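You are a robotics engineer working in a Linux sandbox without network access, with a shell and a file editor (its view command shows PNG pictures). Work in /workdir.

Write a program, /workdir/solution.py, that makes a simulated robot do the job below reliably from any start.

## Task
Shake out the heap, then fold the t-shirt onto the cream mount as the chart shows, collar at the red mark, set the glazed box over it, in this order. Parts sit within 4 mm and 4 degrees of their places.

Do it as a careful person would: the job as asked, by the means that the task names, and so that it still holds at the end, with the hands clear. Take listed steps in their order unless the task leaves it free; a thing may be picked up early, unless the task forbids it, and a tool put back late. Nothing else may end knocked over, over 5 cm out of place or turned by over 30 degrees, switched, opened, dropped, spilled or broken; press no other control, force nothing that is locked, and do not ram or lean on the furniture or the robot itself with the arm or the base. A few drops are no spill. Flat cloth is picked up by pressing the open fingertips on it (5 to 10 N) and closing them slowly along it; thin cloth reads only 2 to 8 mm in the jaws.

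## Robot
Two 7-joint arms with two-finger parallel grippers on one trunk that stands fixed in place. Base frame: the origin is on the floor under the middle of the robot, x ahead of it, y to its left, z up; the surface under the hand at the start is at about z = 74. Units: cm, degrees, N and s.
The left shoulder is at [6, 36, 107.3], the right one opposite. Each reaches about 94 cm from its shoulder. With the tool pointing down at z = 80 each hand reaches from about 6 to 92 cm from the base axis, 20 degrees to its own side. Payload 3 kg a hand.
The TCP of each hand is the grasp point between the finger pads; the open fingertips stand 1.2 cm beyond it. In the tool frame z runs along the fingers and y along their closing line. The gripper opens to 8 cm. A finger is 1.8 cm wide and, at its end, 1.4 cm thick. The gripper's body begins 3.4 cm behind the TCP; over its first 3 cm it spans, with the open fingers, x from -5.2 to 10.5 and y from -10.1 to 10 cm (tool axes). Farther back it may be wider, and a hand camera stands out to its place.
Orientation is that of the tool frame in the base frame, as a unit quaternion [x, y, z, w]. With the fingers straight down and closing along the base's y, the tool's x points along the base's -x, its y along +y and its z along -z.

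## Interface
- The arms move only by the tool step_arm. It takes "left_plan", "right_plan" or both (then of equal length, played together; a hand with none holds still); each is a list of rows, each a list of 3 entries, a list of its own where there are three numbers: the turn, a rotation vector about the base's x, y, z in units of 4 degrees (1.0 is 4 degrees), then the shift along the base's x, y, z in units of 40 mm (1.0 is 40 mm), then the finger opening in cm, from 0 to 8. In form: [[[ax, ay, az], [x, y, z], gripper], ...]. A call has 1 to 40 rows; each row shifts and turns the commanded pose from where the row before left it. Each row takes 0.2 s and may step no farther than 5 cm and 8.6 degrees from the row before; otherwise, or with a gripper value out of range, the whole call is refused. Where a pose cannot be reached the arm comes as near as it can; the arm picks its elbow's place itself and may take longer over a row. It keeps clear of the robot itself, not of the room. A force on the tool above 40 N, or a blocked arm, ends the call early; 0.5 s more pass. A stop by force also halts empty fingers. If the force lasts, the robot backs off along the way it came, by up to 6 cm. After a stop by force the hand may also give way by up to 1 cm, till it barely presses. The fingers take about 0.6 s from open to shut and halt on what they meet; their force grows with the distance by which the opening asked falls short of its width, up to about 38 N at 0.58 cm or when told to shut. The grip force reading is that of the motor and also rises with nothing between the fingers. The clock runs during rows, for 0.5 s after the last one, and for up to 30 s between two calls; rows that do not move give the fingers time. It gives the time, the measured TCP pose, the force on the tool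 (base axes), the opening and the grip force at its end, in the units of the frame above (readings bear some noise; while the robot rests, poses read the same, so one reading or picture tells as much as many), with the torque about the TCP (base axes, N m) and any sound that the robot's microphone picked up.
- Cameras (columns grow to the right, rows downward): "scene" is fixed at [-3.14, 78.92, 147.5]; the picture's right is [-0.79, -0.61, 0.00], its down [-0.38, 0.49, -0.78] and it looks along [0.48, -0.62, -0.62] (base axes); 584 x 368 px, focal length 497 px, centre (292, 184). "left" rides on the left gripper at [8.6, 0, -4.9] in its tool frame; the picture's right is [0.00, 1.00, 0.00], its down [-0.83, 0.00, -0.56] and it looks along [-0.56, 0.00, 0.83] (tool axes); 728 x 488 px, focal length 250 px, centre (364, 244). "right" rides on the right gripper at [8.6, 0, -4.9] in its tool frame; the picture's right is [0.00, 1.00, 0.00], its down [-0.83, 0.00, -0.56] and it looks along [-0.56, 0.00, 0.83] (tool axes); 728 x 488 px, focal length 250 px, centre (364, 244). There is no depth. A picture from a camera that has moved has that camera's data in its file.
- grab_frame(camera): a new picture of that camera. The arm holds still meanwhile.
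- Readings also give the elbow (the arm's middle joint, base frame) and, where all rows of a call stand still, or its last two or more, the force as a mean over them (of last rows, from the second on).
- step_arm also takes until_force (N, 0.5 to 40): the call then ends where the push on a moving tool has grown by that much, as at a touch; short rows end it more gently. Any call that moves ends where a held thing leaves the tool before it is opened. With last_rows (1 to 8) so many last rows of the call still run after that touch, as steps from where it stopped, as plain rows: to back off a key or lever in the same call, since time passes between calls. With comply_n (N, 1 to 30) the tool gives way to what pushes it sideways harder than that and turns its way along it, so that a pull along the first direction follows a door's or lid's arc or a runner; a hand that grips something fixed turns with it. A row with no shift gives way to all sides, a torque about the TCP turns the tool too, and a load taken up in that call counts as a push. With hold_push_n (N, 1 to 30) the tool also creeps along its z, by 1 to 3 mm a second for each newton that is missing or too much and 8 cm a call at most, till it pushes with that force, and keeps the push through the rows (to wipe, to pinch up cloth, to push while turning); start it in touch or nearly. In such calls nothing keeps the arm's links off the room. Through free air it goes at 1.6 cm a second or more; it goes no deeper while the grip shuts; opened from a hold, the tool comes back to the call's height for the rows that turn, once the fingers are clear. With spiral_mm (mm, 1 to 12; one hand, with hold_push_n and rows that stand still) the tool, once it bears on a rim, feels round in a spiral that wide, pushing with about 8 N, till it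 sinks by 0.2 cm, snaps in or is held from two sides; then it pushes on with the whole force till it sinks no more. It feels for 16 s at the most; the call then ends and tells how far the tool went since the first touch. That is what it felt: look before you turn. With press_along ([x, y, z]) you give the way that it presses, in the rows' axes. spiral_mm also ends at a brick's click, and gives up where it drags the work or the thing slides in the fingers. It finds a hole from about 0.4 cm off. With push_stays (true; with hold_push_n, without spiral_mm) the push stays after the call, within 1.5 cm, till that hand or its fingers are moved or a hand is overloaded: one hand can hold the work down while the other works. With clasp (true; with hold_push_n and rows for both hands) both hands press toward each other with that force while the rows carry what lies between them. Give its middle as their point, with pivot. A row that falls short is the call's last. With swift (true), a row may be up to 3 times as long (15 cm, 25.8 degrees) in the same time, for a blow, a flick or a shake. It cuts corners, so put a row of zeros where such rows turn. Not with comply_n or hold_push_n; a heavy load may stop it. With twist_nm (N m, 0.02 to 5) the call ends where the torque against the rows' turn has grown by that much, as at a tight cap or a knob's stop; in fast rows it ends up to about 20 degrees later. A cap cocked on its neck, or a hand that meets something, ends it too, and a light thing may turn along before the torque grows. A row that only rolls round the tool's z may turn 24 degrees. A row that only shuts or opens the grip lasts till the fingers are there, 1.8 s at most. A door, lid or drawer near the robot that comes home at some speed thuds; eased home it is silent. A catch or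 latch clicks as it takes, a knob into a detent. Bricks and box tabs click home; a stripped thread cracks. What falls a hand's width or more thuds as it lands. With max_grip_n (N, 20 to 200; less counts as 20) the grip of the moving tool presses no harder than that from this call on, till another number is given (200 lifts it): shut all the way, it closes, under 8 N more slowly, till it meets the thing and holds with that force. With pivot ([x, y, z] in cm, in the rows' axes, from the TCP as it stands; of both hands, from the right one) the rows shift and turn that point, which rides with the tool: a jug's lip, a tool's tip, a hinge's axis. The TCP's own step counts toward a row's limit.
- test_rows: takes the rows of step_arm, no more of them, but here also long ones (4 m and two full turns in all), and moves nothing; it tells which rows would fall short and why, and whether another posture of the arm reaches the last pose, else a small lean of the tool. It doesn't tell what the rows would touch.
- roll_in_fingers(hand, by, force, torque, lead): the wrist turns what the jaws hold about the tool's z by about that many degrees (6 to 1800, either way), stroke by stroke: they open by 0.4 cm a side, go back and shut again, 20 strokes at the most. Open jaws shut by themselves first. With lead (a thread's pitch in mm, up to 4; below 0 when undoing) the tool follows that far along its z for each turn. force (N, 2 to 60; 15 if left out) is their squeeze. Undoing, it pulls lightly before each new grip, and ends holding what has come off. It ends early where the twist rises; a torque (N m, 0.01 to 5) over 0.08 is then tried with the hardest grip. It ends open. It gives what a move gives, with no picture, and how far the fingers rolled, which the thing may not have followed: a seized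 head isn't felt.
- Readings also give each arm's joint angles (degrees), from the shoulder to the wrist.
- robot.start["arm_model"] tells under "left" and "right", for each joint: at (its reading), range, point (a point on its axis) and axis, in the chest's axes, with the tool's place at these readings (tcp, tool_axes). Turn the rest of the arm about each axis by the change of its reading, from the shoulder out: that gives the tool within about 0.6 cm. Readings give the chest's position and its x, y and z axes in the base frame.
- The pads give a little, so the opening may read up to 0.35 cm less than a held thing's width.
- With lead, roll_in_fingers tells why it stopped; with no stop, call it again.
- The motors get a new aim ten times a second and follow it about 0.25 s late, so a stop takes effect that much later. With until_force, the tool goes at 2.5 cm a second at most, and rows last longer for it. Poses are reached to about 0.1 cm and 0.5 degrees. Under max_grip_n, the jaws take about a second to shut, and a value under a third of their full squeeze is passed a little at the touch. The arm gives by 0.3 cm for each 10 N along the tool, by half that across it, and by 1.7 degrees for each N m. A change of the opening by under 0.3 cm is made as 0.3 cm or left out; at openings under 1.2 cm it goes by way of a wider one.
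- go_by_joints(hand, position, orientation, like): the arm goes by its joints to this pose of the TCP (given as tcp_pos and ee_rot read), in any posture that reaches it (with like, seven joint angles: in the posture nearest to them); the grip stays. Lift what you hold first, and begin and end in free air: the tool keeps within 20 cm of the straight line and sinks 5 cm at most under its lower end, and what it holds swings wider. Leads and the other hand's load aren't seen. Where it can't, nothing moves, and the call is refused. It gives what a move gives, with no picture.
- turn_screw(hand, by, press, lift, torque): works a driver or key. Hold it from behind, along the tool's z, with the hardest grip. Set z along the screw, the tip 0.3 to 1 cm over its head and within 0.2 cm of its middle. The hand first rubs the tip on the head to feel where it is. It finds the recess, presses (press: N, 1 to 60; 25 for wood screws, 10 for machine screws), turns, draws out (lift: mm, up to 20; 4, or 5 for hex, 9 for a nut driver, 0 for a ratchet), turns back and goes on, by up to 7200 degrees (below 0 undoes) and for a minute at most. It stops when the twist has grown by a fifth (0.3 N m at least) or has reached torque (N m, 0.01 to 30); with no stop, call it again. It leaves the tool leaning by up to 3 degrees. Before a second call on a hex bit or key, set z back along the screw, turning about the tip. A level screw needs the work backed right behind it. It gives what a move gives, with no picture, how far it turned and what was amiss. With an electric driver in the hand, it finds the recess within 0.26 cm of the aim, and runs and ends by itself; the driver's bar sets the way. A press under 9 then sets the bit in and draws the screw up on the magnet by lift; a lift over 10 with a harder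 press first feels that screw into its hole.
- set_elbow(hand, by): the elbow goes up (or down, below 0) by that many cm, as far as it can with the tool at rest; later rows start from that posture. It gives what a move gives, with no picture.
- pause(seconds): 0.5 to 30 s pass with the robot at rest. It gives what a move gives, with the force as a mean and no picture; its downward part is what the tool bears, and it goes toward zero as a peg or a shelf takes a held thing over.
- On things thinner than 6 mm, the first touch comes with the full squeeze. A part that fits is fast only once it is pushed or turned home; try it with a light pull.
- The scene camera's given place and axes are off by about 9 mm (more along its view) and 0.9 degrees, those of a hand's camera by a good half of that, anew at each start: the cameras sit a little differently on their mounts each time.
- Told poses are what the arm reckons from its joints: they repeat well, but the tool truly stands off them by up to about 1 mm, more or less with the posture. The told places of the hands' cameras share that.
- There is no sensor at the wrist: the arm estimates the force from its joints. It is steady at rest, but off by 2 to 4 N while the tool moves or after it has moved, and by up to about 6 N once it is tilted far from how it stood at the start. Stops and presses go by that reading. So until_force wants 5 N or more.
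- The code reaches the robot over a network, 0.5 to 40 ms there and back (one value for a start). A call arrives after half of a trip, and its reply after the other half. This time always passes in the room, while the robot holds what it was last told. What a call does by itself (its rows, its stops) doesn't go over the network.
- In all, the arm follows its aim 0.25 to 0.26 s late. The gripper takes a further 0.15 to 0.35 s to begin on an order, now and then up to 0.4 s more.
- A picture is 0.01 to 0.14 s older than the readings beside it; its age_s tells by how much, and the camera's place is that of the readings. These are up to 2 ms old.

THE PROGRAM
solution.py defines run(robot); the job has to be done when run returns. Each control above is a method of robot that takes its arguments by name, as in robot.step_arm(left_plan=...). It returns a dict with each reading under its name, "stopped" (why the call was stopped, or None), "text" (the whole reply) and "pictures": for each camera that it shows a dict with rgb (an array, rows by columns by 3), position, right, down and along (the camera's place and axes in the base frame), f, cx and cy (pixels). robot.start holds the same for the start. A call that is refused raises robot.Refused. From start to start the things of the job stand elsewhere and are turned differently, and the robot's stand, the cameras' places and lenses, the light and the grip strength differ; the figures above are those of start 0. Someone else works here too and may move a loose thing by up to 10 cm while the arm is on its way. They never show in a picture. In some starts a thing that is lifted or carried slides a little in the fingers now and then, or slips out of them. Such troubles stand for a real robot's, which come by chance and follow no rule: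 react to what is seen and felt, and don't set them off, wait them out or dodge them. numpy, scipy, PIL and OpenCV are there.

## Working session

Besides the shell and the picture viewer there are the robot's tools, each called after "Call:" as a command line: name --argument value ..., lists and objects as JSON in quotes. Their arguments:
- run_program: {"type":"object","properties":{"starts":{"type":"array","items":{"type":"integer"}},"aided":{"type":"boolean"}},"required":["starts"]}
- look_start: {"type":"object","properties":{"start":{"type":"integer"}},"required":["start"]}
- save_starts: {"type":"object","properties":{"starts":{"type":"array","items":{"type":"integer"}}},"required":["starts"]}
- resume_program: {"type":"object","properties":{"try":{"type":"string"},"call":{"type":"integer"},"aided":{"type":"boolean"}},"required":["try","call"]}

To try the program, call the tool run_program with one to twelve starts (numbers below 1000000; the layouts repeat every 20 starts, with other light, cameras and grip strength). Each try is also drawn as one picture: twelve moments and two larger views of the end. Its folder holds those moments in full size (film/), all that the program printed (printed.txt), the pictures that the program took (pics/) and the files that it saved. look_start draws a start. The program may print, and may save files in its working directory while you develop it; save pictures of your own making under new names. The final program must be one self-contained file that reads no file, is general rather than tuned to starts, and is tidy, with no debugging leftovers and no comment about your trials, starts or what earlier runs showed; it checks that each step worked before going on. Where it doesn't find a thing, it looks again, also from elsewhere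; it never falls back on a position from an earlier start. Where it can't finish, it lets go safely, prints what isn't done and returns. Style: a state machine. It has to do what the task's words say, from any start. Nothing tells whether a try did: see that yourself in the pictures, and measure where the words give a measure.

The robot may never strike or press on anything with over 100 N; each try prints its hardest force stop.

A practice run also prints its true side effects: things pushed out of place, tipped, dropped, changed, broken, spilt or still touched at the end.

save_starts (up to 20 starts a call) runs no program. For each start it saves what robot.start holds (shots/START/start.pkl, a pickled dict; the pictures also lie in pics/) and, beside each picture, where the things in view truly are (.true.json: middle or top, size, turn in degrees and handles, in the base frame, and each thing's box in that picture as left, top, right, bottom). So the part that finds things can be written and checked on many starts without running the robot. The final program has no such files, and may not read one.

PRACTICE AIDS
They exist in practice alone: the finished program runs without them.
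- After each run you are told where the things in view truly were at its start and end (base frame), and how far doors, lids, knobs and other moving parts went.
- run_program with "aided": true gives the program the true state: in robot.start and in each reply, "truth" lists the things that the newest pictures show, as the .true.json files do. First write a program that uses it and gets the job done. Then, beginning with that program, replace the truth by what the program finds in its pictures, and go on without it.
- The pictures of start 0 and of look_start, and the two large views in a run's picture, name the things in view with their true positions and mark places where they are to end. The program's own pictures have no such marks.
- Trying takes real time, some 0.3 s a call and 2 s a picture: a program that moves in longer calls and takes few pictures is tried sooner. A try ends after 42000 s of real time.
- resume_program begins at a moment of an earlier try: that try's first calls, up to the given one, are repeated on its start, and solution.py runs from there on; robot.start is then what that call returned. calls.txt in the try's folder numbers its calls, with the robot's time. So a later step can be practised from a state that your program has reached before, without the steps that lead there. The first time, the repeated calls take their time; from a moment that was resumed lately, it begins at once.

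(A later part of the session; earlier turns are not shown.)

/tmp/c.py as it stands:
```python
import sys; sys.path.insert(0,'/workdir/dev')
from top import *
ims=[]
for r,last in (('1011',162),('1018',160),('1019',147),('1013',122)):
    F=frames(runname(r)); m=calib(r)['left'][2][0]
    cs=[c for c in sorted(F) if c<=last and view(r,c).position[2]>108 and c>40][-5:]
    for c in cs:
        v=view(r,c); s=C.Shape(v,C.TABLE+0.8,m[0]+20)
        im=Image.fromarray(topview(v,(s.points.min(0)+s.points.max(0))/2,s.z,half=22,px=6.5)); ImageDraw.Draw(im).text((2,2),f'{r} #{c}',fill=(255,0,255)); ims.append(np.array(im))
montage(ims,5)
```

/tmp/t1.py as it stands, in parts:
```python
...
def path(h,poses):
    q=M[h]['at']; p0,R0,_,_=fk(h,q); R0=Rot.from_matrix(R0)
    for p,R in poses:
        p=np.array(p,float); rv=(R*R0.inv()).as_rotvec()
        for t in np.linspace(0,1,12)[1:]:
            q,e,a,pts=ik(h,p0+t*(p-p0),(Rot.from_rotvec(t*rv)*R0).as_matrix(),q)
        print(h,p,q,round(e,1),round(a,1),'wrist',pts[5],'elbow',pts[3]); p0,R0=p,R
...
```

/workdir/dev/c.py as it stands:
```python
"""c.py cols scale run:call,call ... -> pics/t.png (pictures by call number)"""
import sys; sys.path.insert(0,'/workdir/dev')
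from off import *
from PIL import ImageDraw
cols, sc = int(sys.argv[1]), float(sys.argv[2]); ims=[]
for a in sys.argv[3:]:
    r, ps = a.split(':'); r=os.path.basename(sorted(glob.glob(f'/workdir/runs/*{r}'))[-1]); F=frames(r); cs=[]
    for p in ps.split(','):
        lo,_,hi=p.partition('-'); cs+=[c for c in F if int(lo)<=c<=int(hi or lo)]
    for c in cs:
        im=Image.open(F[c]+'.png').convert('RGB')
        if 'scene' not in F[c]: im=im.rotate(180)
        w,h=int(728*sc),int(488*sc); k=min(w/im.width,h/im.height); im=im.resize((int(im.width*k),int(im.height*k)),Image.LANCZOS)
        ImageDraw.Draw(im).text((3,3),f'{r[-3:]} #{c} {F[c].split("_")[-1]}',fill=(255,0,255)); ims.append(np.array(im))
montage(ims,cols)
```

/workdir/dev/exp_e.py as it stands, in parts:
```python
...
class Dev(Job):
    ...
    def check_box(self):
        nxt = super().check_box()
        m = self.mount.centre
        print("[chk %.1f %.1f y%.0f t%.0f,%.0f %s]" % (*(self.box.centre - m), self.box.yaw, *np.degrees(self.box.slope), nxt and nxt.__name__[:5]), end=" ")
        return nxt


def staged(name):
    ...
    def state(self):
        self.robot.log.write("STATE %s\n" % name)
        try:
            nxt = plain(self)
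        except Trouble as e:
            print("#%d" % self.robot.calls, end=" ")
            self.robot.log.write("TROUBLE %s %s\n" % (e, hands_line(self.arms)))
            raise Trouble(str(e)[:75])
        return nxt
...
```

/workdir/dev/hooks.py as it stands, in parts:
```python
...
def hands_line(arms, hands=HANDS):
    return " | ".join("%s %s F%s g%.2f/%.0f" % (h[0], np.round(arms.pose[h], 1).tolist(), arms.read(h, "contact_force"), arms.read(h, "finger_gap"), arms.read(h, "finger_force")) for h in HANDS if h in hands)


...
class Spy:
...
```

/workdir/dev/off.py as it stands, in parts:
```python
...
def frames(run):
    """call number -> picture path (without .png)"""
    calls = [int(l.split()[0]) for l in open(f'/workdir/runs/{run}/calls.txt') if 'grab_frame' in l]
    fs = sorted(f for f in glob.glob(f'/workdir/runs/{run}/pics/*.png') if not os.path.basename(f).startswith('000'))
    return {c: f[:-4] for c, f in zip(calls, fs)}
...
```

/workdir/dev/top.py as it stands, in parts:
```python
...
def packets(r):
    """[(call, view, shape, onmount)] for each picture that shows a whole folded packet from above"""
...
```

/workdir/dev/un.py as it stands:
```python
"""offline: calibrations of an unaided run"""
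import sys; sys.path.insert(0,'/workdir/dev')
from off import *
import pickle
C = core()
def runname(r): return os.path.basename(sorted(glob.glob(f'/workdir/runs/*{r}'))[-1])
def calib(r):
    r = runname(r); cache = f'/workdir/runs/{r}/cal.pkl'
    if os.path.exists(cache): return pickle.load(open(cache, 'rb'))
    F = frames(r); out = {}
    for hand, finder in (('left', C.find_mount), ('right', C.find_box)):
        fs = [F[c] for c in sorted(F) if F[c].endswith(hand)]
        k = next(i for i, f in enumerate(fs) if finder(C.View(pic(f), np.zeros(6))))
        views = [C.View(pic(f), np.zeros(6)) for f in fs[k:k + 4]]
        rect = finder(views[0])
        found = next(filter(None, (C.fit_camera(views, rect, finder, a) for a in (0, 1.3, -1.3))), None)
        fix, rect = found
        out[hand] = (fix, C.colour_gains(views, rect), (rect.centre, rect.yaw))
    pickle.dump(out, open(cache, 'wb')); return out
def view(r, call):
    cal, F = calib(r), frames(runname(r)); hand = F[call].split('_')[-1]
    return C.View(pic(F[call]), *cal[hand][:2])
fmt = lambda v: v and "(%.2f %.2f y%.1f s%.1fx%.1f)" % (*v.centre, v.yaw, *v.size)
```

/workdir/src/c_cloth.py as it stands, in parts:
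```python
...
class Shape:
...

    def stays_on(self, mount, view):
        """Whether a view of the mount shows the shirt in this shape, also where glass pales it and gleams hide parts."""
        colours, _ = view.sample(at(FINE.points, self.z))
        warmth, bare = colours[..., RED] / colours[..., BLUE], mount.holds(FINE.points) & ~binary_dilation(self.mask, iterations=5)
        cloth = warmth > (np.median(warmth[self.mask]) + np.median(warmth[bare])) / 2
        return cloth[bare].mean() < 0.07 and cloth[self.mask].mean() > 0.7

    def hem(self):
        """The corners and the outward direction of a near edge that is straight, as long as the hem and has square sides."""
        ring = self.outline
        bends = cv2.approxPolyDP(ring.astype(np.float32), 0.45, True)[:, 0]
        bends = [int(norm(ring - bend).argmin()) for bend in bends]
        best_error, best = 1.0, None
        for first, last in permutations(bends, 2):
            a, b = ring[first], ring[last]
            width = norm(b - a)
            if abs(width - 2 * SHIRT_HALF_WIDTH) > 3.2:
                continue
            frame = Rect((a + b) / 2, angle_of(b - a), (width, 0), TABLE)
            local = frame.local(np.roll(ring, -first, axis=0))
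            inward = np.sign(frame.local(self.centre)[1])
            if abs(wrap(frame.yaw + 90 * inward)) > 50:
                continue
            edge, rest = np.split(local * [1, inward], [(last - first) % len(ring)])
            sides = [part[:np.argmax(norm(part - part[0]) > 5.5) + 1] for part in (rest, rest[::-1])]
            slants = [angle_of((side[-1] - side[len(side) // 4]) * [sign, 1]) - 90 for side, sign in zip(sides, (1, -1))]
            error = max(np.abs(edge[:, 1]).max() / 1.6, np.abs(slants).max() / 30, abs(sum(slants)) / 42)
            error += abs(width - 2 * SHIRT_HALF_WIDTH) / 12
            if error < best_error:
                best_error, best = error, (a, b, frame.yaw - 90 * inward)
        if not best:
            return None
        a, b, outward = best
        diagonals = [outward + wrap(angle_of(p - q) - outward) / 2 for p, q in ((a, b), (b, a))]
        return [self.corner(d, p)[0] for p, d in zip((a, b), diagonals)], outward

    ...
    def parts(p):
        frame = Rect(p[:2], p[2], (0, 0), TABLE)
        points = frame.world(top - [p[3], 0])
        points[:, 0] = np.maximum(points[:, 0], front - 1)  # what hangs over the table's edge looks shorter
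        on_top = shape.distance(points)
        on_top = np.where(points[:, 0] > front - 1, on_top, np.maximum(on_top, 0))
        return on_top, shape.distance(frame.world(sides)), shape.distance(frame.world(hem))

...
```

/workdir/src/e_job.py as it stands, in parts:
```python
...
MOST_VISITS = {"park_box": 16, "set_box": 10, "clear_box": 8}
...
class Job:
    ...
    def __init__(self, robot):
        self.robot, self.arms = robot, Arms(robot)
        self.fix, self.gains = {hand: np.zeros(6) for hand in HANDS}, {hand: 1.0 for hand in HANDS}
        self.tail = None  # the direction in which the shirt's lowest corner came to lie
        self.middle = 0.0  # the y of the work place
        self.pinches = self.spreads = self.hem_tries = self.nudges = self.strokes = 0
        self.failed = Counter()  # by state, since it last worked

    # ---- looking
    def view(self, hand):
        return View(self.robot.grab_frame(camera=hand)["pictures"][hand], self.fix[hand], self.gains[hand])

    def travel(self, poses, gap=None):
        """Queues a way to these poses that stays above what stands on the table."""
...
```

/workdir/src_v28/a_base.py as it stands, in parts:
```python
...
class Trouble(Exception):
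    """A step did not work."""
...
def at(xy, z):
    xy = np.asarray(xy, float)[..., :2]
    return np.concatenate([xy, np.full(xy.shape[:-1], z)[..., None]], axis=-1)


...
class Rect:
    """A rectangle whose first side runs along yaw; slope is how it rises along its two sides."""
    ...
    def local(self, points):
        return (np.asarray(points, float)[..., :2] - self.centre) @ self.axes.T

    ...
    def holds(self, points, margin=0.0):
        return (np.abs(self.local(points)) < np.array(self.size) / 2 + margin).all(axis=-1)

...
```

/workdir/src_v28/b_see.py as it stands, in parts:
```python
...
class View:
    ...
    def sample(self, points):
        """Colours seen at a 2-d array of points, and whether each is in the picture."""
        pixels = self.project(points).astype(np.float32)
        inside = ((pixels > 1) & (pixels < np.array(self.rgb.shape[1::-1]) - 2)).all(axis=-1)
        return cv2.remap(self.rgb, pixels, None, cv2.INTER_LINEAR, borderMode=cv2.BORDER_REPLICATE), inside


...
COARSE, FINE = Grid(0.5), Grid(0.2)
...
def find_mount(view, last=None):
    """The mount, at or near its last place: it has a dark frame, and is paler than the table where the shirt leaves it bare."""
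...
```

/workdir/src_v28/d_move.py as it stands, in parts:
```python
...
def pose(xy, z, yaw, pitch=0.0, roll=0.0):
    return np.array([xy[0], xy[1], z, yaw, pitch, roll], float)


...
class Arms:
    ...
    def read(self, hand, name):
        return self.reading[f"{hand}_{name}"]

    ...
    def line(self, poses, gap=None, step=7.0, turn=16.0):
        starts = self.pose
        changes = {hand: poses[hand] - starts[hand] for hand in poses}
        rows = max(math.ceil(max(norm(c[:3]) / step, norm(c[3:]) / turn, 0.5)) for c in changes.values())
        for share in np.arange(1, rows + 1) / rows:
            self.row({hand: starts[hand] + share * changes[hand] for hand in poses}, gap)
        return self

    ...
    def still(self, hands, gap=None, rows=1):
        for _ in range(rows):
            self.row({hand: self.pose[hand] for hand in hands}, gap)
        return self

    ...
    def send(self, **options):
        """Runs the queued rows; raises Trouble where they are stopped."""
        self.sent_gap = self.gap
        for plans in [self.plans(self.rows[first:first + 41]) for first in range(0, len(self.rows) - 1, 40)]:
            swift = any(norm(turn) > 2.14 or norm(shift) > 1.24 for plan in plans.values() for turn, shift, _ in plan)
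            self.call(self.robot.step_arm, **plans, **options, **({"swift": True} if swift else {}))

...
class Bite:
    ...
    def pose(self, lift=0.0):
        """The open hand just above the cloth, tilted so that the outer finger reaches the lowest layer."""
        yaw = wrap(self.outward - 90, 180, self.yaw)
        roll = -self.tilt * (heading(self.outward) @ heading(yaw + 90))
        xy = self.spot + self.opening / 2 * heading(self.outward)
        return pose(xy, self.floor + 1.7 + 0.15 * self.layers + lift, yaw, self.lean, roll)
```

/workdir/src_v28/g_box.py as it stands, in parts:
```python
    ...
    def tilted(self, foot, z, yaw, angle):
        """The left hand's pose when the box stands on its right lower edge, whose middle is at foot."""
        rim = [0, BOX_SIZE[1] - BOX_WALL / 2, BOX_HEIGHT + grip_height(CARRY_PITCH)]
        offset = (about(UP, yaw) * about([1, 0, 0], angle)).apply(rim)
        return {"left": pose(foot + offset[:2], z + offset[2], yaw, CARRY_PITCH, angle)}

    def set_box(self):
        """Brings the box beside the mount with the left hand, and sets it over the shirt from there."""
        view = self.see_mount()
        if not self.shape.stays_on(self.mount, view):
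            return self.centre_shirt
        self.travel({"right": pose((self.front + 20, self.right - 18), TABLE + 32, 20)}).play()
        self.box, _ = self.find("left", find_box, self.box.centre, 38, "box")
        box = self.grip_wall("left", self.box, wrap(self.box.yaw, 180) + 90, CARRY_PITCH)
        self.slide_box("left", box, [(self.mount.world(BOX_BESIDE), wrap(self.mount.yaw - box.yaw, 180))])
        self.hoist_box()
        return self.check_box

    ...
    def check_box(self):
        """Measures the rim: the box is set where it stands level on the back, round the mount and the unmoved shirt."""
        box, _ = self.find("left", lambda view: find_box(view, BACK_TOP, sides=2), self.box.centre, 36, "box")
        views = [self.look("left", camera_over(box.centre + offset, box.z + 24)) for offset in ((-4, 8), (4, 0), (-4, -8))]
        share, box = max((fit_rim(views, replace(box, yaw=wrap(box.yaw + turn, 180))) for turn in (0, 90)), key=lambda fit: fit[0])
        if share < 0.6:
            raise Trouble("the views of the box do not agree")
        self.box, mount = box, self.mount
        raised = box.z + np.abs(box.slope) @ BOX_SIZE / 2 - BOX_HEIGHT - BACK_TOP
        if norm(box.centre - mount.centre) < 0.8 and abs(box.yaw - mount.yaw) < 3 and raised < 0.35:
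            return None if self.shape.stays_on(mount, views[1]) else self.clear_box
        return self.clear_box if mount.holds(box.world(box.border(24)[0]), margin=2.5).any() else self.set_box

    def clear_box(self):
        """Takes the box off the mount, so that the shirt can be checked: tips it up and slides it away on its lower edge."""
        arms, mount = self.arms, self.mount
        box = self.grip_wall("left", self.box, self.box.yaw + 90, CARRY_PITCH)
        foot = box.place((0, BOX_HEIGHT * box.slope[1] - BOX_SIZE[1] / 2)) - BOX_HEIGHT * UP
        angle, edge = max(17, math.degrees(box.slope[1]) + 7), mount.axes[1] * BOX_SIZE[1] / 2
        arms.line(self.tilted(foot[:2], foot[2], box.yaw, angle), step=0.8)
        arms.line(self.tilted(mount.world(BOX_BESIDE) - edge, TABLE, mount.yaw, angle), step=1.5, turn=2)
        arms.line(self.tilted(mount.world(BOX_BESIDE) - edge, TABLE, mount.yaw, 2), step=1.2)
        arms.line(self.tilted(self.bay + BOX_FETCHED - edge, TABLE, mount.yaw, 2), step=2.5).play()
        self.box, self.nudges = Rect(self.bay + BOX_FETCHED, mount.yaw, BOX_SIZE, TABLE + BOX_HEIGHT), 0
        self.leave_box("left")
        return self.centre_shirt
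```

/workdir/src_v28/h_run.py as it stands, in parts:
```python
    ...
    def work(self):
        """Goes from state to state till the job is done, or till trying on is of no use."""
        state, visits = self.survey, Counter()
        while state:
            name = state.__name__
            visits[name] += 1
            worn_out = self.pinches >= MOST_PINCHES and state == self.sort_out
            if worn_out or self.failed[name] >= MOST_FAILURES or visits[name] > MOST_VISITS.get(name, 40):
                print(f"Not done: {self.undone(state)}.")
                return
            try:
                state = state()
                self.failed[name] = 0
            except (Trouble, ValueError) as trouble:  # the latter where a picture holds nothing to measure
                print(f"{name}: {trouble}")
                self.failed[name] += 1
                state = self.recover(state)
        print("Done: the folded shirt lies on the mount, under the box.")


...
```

```bash
cd /workdir; awk '/TROUBLE dropped/{f=1} f' runs/030_start1218/log.txt | head -32 | python3 -c "
import sys,re,ast
for l in sys.stdin:
    if ' frame ' in l:
        T=ast.literal_eval(l[l.index('['):]); print(l.split()[0],'frame',[(t['centre'],t.get('yaw'),t.get('tilt')) for t in T])
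    else: print(re.sub(r' J\[.*','',l.strip())[:200])"; cd dev; python3 c.py 3 0.69 030_start1218:642-660
```

```text
TROUBLE dropped at 32 l [48.9, 53.4, 98.3, 0.9, 9.3, 70.1] F[-0.3, -1.2, -1.2] g3.98/0 | r [48.5, -44.5, 106.0, 19.9, -0.1, 0.1] F[0.7, -0.4, 0.0] g7.96/0
639 t=1482.8 w=4962 n=5 [] l [48.95, 53.34, 100.8] F[-2.0, -0.7, -2.1] M[-0.05, 0.66, -0.28] g3.47/0
640 t=1483.8 w=4962 n=2 [] l [48.95, 53.34, 100.78] F[-2.0, -0.8, -2.1] M[-0.04, 0.66, -0.28] g3.47/0
641 t=1484.7 w=4962 n=2 [] r [48.5, -44.5, 108.51] F[0.6, -1.1, 1.0] M[-0.01, -0.11, -0.04] g3.51/0
642 t=1486.2 w=4963 n=5 ['swift'] l [54.02, 41.96, 111.01] F[-0.8, -0.5, -0.1] M[0.0, 0.09, 0.11] g3.47/0
STATE check_box
643 t=1487.8 w=4964 n=3 ['swift'] l [52.15, 36.57, 102.18] F[-2.4, -1.1, 0.2] M[-0.12, 0.04, -0.03] g8.00/0
644 frame [([48.9, 63.4, 76.6], None, None), ([47.9, 65.8, 78.9], -95.0, 2), ([49.0, 63.5, 75.0], -90.0, 0)]
645 t=1490.2 w=4965 n=7 ['swift'] l [50.11, 74.7, 98.19] F[-1.3, 0.3, -0.3] M[-0.46, -0.02, 0.12] g8.00/0
646 frame [([48.9, 63.4, 76.6], None, None), ([47.9, 65.8, 78.9], -95.0, 2), ([49.0, 63.5, 75.0], -90.0, 0)]
647 t=1491.5 w=4966 n=3 ['swift'] l [58.26, 66.64, 98.14] F[-1.0, -0.6, 0.1] M[-0.08, 0.14, 0.01] g8.00/0
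648 frame [([48.9, 63.4, 76.6], None, None), ([47.9, 65.8, 78.9], -95.0, 2), ([49.0, 63.5, 75.0], -90.0, 0)]
649 t=1492.8 w=4967 n=3 ['swift'] l [50.12, 58.64, 98.11] F[-1.7, 1.2, 0.5] M[-0.2, -0.15, 0.19] g8.00/0
650 frame [([48.9, 63.4, 76.6], None, None), ([47.9, 65.8, 78.9], -95.0, 2), ([49.0, 63.5, 75.0], -90.0, 0)]
STATE clear_box
651 t=1494.4 w=4969 n=4 ['swift'] l [48.77, 76.22, 87.43] F[-1.0, -1.5, -0.8] M[-0.09, -0.04, -0.03] g3.98/0
652 frame [([48.9, 63.4, 76.6], None, None), ([47.9, 65.8, 78.9], -95.0, 2), ([49.0, 63.5, 75.0], -90.0, 0)]
653 t=1495.6 w=4970 n=3 ['swift'] l [48.78, 76.2, 85.47] F[-1.4, -0.5, -0.4] M[-0.11, -0.03, 0.11] g3.98/0
654 t=1498.2 w=4973 n=7 [] l [48.69, 76.24, 82.36] F[-1.5, -0.2, -0.2] M[0.03, -0.06, 0.03] g1.17/30
655 t=1506.8 w=4996 n=40 [] l [46.18, 34.19, 81.9] F[-1.2, 0.1, -1.2] M[-0.18, 0.15, 0.01] g1.21/30
656 t=1509.5 w=4998 n=10 [] l [46.53, 9.44, 81.88] F[-0.9, -2.9, -2.0] M[0.22, 0.07, 0.04] g1.21/30
657 t=1511.8 w=4999 n=6 [] l [46.49, 9.51, 86.31] F[-1.0, -0.1, 0.1] M[-0.02, -0.07, 0.09] g3.47/0
STATE centre_shirt
658 t=1514.2 w=5000 n=9 ['swift'] l [55.16, 63.58, 97.29] F[-1.8, 0.4, 0.1] M[-0.13, -0.05, 0.04] g8.00/0
659 frame [([49.6, 58.8, 76.6], None, None), ([46.5, -0.8, 77.5], -90.0, 0), ([49.7, 58.9, 75.0], -94.0, 0)]
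STATE fetch_box
660 t=1516.9 w=5002 n=8 ['swift'] r [52.61, -0.56, 104.16] F[-1.6, -1.2, -0.6] M[0.07, -0.04, -0.23] g8.00/0
661 frame [([49.6, 58.8, 76.6], None, None), ([46.5, -0.8, 77.5], -90.0, 0), ([49.7, 58.9, 75.0], -94.0, 0)]
STATE set_box
662 t=1520.0 w=5004 n=8 ['swift'] l [55.86, 58.99, 97.28] F[-1.0, -0.5, -0.4] M[-0.15, 0.06, 0.03] g8.00/0
663 frame [([49.6, 58.8, 76.6], None, None), ([46.5, -0.8, 77.5], -90.0, 0), ([49.7, 58.9, 75.0], -94.0, 0)]
664 t=1521.8 w=5005 n=2 ['swift'] r [48.36, -44.56, 106.06] F[0.6, -0.5, -0.2] M[0.06, 0.0, -0.01] g8.00/0
```

View /workdir/pics/t.png

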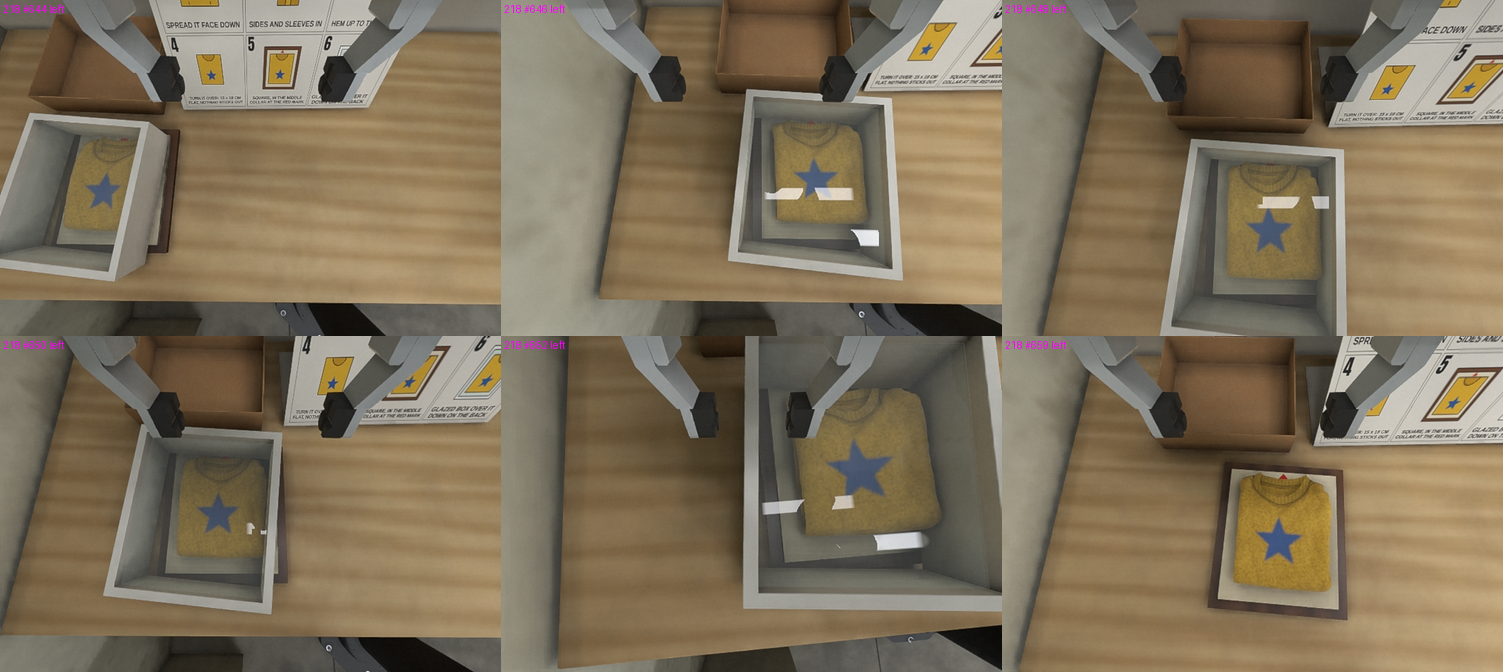

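```bash
cd /workdir; for d in runs/030_*; do echo -n "${d: -4}: "; awk '/^STATE/{s=$2} s=="carry_shirt" && p {match($0,/g[0-9.]+\/[0-9]+/); printf "%s>%s ", a, substr($0,RSTART,RLENGTH); p=0} s=="carry_shirt" && /hold_push_n/{match($0,/g[0-9.]+\/[0-9]+/); a=substr($0,RSTART,RLENGTH); p=1}' $d/log.txt; echo; done
cd dev; cat > gl2.py <<'E'
"""gl2.py starts: the shirt's extents through the glass against those before"""
import sys; sys.path.insert(0,'/workdir/dev')
from top import *
def moved_by(shape, mount, view):
    red, green, blue = np.moveaxis(np.log(view.sample(C.at(C.FINE.points, shape.z))[0]), -1, 0)
    yellow, on = 2 * green - red - blue, mount.holds(C.FINE.points)
    cloth = on & (yellow > (np.median(yellow[shape.mask]) + np.median(yellow[on & ~shape.mask])) / 2)
    then, now = (np.percentile(mount.local(p), [2, 98], axis=0) for p in (shape.points, C.FINE.points[cloth]))
    return (now - then).T.ravel(), cloth
ims = []
for r in sys.argv[1:]:
    P = packets(r); on = [p for p in P if p[3]]; F = frames(runname(r))
    c, v, s, _ = on[-1]; m = C.find_mount(v, None) or C.find_mount(v, C.Rect(calib(r)['left'][2][0], 0, C.MOUNT_SIZE, C.MOUNT_TOP))
    out = []
    for k in sorted(F)[-3:]:
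        d, cl = moved_by(s, m, view(r, k)); out.append(' '.join('%+.1f' % x for x in d))
    print(r, ' | '.join(out), '| self', ' '.join('%+.1f' % x for x in moved_by(s, m, v)[0]))
E
python3 gl2.py 1060 1061 1062 1063 1064 1065 1066 1067 1068 1069 1070 1071 1212 1213 1214 1215 1217 1219 1220 1222 1223 1046 1047 1048 1049 1051 1052 1054 1055 1056 1057 1059 2>&1 | tail -40
```

```text
1212: g0.83/30>g0.83/30 g0.76/31>g0.72/31 
1213: g7.96/0>g7.96/0 g0.76/26>g0.76/25 
1214: g0.77/10>g0.67/7 
1215: g0.87/23>g0.81/21 g0.78/25>g0.71/24 g0.90/26>g0.84/24 
1216: g8.00/0>g8.00/0 g0.70/23>g0.64/21 
1217: g0.68/25>g0.65/24 
1218: g0.66/23>g0.66/22 g0.90/6>g0.86/5 g0.70/16>g0.66/15 
1219: g8.01/0>g8.01/0 g0.84/12>g0.77/9 
1220: g0.87/4>g0.50/30 g0.84/5>g0.53/33 g0.50/26>g0.50/26 g0.50/27>g0.50/27 g0.64/30>g0.64/30 
1221: g7.99/0>g7.99/0 g0.95/42>g0.95/42 g0.95/36>g0.92/35 
1222: g8.00/0>g8.00/0 g0.84/14>g0.82/12 
1223: g0.81/18>g0.78/17 
1060 -0.0 -0.0 -0.2 -0.2 | -0.0 +0.0 +0.2 +0.0 | -0.0 -0.2 +0.2 +0.4 | self -0.0 +0.0 -0.0 +0.0
1061 -0.2 -0.2 -0.6 -0.4 | -0.0 -0.0 -0.2 -0.1 | -0.0 -0.4 -0.2 +0.2 | self -0.0 +0.2 -0.0 +0.0
1062 -0.0 -0.1 -0.2 -0.4 | -0.2 -0.0 -0.0 -0.0 | -0.0 -0.5 +0.2 +0.2 | self -0.0 +0.0 -0.0 +0.0
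1063 +0.0 -0.2 +0.4 +0.0 | +0.0 +0.0 +0.4 +0.2 | +0.0 -0.8 +0.6 +0.6 | self -0.0 +0.0 -0.0 +0.0
1064 -0.1 -0.3 -0.4 -0.4 | -0.2 +0.1 +0.1 +0.0 | +0.0 -0.5 +0.2 +0.0 | self -0.0 +0.1 -0.0 +0.0
1065 -0.2 -0.2 -0.2 -0.2 | -0.2 -0.0 -0.0 -0.0 | -0.2 -0.4 +0.0 +0.0 | self -0.0 +0.2 -0.0 +0.2
1066 -0.0 -0.2 -0.0 -0.2 | -0.2 -0.0 +0.2 +0.0 | -0.2 -0.6 +0.4 +0.2 | self -0.0 +0.2 -0.0 +0.0
1067 -0.2 -0.4 -0.4 -0.2 | -0.2 -0.0 -0.0 -0.0 | -0.2 -0.6 +0.2 +0.2 | self -0.2 +0.0 -0.0 +0.0
1068 -0.2 -0.2 +0.0 -0.0 | -0.2 +0.0 +0.2 +0.2 | -0.2 -0.2 +0.4 +0.4 | self -0.0 +0.0 -0.2 +0.0
1069 -0.0 -0.2 -0.4 -0.4 | -0.2 -0.2 -0.0 -0.2 | -0.0 -0.6 +0.2 +0.0 | self -0.0 +0.0 -0.0 +0.0
1070 -0.0 +0.2 -0.2 -0.2 | -0.0 +0.2 +0.0 -0.0 | -0.0 -0.4 +0.4 +0.6 | self -0.0 +0.2 -0.0 +0.0
1071 +0.0 -0.2 +0.2 -0.0 | -0.0 +0.2 +0.4 +0.2 | -0.0 -1.0 +0.6 +0.4 | self -0.0 +0.0 -0.0 +0.0
1212 -0.2 -0.0 +0.0 -0.4 | -0.2 -0.0 +0.4 -0.0 | -0.0 -0.1 +0.6 +0.2 | self -0.0 +0.1 -0.0 +0.0
1213 -0.2 -0.0 +0.0 -0.4 | -0.0 +0.2 +0.0 -0.0 | -0.2 -0.2 +0.2 +0.0 | self -0.0 +0.2 -0.0 +0.0
1214 -0.0 -0.2 -0.4 -0.2 | -0.0 +0.2 -0.2 -0.0 | -0.2 -0.8 +0.2 +0.2 | self -0.0 +0.0 -0.0 +0.0
1215 -0.0 -0.2 -0.8 -0.4 | -0.2 -0.0 -0.4 -0.2 | -0.0 -0.4 +0.0 +0.0 | self -0.0 +0.0 -0.1 +0.0
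1217 -0.2 +0.6 -0.4 -0.2 | -0.2 +0.5 -0.0 -0.0 | -0.2 +0.0 +0.0 -0.0 | self -0.0 +0.0 -0.0 +0.2
1219 -0.2 -0.4 -0.4 -0.4 | -0.2 +0.0 -0.0 +0.0 | -0.2 -0.4 +0.2 +0.2 | self -0.0 +0.0 -0.0 +0.0
1220 +0.6 +0.6 -1.6 -1.4 | +0.4 +0.8 -1.2 -1.2 | +0.6 -0.2 -0.6 -0.8 | self -0.0 +0.1 -0.0 +0.0
1222 -0.2 -0.4 -0.3 -0.2 | -0.2 +0.2 -0.0 +0.0 | -0.2 -0.6 +0.2 +0.2 | self -0.0 +0.0 -0.0 +0.0
1223 -0.4 -0.2 -0.4 -0.4 | -0.4 -0.0 -0.0 -0.2 | -0.4 -0.8 +0.2 +0.2 | self -0.2 +0.0 -0.2 +0.0
1046 -0.4 +0.2 +0.2 +0.4 | -0.4 +0.4 +0.2 +0.8 | -0.4 -0.2 +0.4 +1.0 | self -0.2 +0.0 -0.2 +0.0
1047 +0.0 -0.0 -0.0 +0.0 | -0.2 -0.0 +0.2 +0.2 | +0.0 -0.6 +0.2 +0.4 | self -0.0 +0.0 -0.0 +0.0
1048 +0.0 -0.2 -0.2 +0.4 | -0.2 -0.0 +0.0 +0.0 | -0.2 -0.8 +0.2 +0.2 | self -0.0 +0.0 -0.2 +0.0
1049 +0.2 +0.0 +0.0 -0.0 | -0.0 -0.0 +0.0 +0.2 | +0.2 -0.2 +0.2 +0.4 | self -0.0 +0.0 -0.0 +0.0
1051 -0.2 -0.8 -0.2 -0.2 | -0.2 -0.6 -0.2 -0.2 | -0.2 -1.6 -0.2 +0.2 | self -0.0 +0.0 -0.0 +0.0
1052 -0.0 -0.2 +0.2 -0.2 | -0.2 -0.0 +0.4 -0.0 | -0.2 -0.6 +0.7 +0.2 | self -0.0 +0.1 -0.0 +0.2
1054 -0.0 -0.4 +0.2 -0.2 | -0.0 +0.0 +0.4 +0.0 | -0.0 -1.2 +0.6 +0.2 | self -0.0 +0.0 -0.0 +0.0
1055 -0.2 -0.4 +0.2 -0.0 | -0.4 +0.0 +0.4 +0.2 | -0.2 -0.8 +0.6 +0.4 | self -0.0 +0.0 -0.0 +0.2
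1056 -0.4 -0.4 +0.0 +0.2 | -0.4 -0.2 +0.4 +0.6 | -0.4 -1.2 +0.6 +0.8 | self -0.0 +0.0 -0.0 +0.0
1057 -0.2 -0.4 -0.4 -0.2 | -0.4 -0.0 -0.0 -0.0 | -0.2 -1.4 -0.0 +0.2 | self -0.0 +0.2 -0.0 +0.0
1059 -0.2 -0.4 -0.4 -0.2 | -0.2 -0.2 -0.2 -0.0 | -0.2 -0.4 +0.0 +0.2 | self -0.0 +0.0 -0.2 +0.0
```

```bash
cd /workdir; python3 - <<'E'
def sub(f, a, b):
    s = open(f).read(); assert s.count(a) == 1, (f, a, s.count(a)); open(f, 'w').write(s.replace(a, b))
s = open('src/c_cloth.py').read(); i = s.index('    def stays_on'); j = s.index('    def hem(self)')
s = s[:i] + '''    def strayed(self, mount, view):
        """How far the shirt's edges lie from this shape's in a view of the mount, also where glass pales it and gleams hide parts."""
        red, green, blue = np.moveaxis(np.log(view.sample(at(FINE.points, self.z))[0]), -1, 0)
        yellow, on = 2 * green - red - blue, mount.holds(FINE.points)
        cloth = on & (yellow >= (np.median(yellow[self.mask]) + np.median(yellow[on & ~self.mask])) / 2)
        then, now = (np.percentile(mount.local(points), [2, 98], axis=0) for points in (self.points, FINE.points[cloth]))
        return np.abs(now - then).max()

''' + s[j:]
open('src/c_cloth.py', 'w').write(s)
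sub('src/g_box.py', 'if not self.shape.stays_on(self.mount, view):', 'if self.shape.strayed(self.mount, view) > 0.5:')
sub('src/g_box.py', 'return None if self.shape.stays_on(mount, views[1]) else self.clear_box', 'return None if self.shape.strayed(mount, views[1]) < 0.7 + 0.15 * self.visits["clear_box"] else self.clear_box')
sub('src/g_box.py', '''        arms.line(self.tilted(foot[:2], foot[2], box.yaw, angle), step=0.8)
''', '''        arms.line(self.tilted(foot[:2], foot[2] + 0.5, box.yaw, angle), step=0.8)  # with its whole weight it could drag the mount
''')
sub('src/e_job.py', '''        self.failed = Counter()  # by state, since it last worked
''', '''        self.visits = Counter()  # by state
        self.failed = Counter()  # by state, since it last worked
''')
sub('src/h_run.py', '''        state, visits = self.survey, Counter()
''', '''        state = self.survey
''')
sub('src/h_run.py', '''            visits[name] += 1
''', '''            self.visits[name] += 1
''')
sub('src/h_run.py', 'or visits[name] > MOST', 'or self.visits[name] > MOST')
E
cat > dev/exp_f.py <<'E'


import functools
CYCLES = 8
MOST_VISITS.update(set_box=30, clear_box=30)


class Stub:
    def strayed(self, *a):
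        return 0


class Dev(Job):
    seated = 0

    def shake_out(self):
        m, a, hc = self.mount.centre, self.arms, self.shape.centre
        self.travel({"left": pose(hc, 90, 0)}, gap=6).line({"left": pose(hc, 77.5, 0)}, step=4).still(["left"], gap=0)
        far = (min(m[0] + 28, 72), m[1] + 8)
        a.line({"left": pose(hc, 112, 0)}).line({"left": pose(m + (0, 5), 112, 0)}).line({"left": pose(far, 108, 0)}).line({"left": pose(far, 87, 0)}).still(["left"], gap=6)
        a.line({"left": pose(m + (10, 0), 108, 0)}).send()
        self.shape = Stub()
        return self.fetch_box

    def centre_shirt(self):
        return self.fetch_box

    def check_box(self):
        nxt = super().check_box()
        m = self.mount.centre
        if nxt:
            print("[chk %.1f %.1f y%.0f t%.0f,%.0f %s]" % (*(self.box.centre - m), self.box.yaw, *np.degrees(self.box.slope), nxt.__name__[:5]), end=" ")
            return nxt
        self.seated += 1
        print("ok", end=" ")
        return self.clear_box if self.seated < CYCLES else None


def staged(name):
    plain = getattr(Dev, name)

    @functools.wraps(plain)
    def state(self):
        self.robot.log.write("STATE %s\n" % name)
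        try:
            nxt = plain(self)
        except Trouble as e:
            print("#%d" % self.robot.calls, end=" ")
            self.robot.log.write("TROUBLE %s %s\n" % (e, hands_line(self.arms)))
            raise Trouble(str(e).replace("(left hand)", "")[:45])
        return nxt
    setattr(Dev, name, state)


for _n in "survey park_box sort_out shake_out centre_shirt fetch_box set_box clear_box check_box".split():
    staged(_n)


def run(robot):
    Dev(Spy(robot)).work()
E
awk 'length>140' src/*.py; bash dev/mk.sh exp_f.py
```

```text
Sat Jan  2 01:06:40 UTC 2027
```

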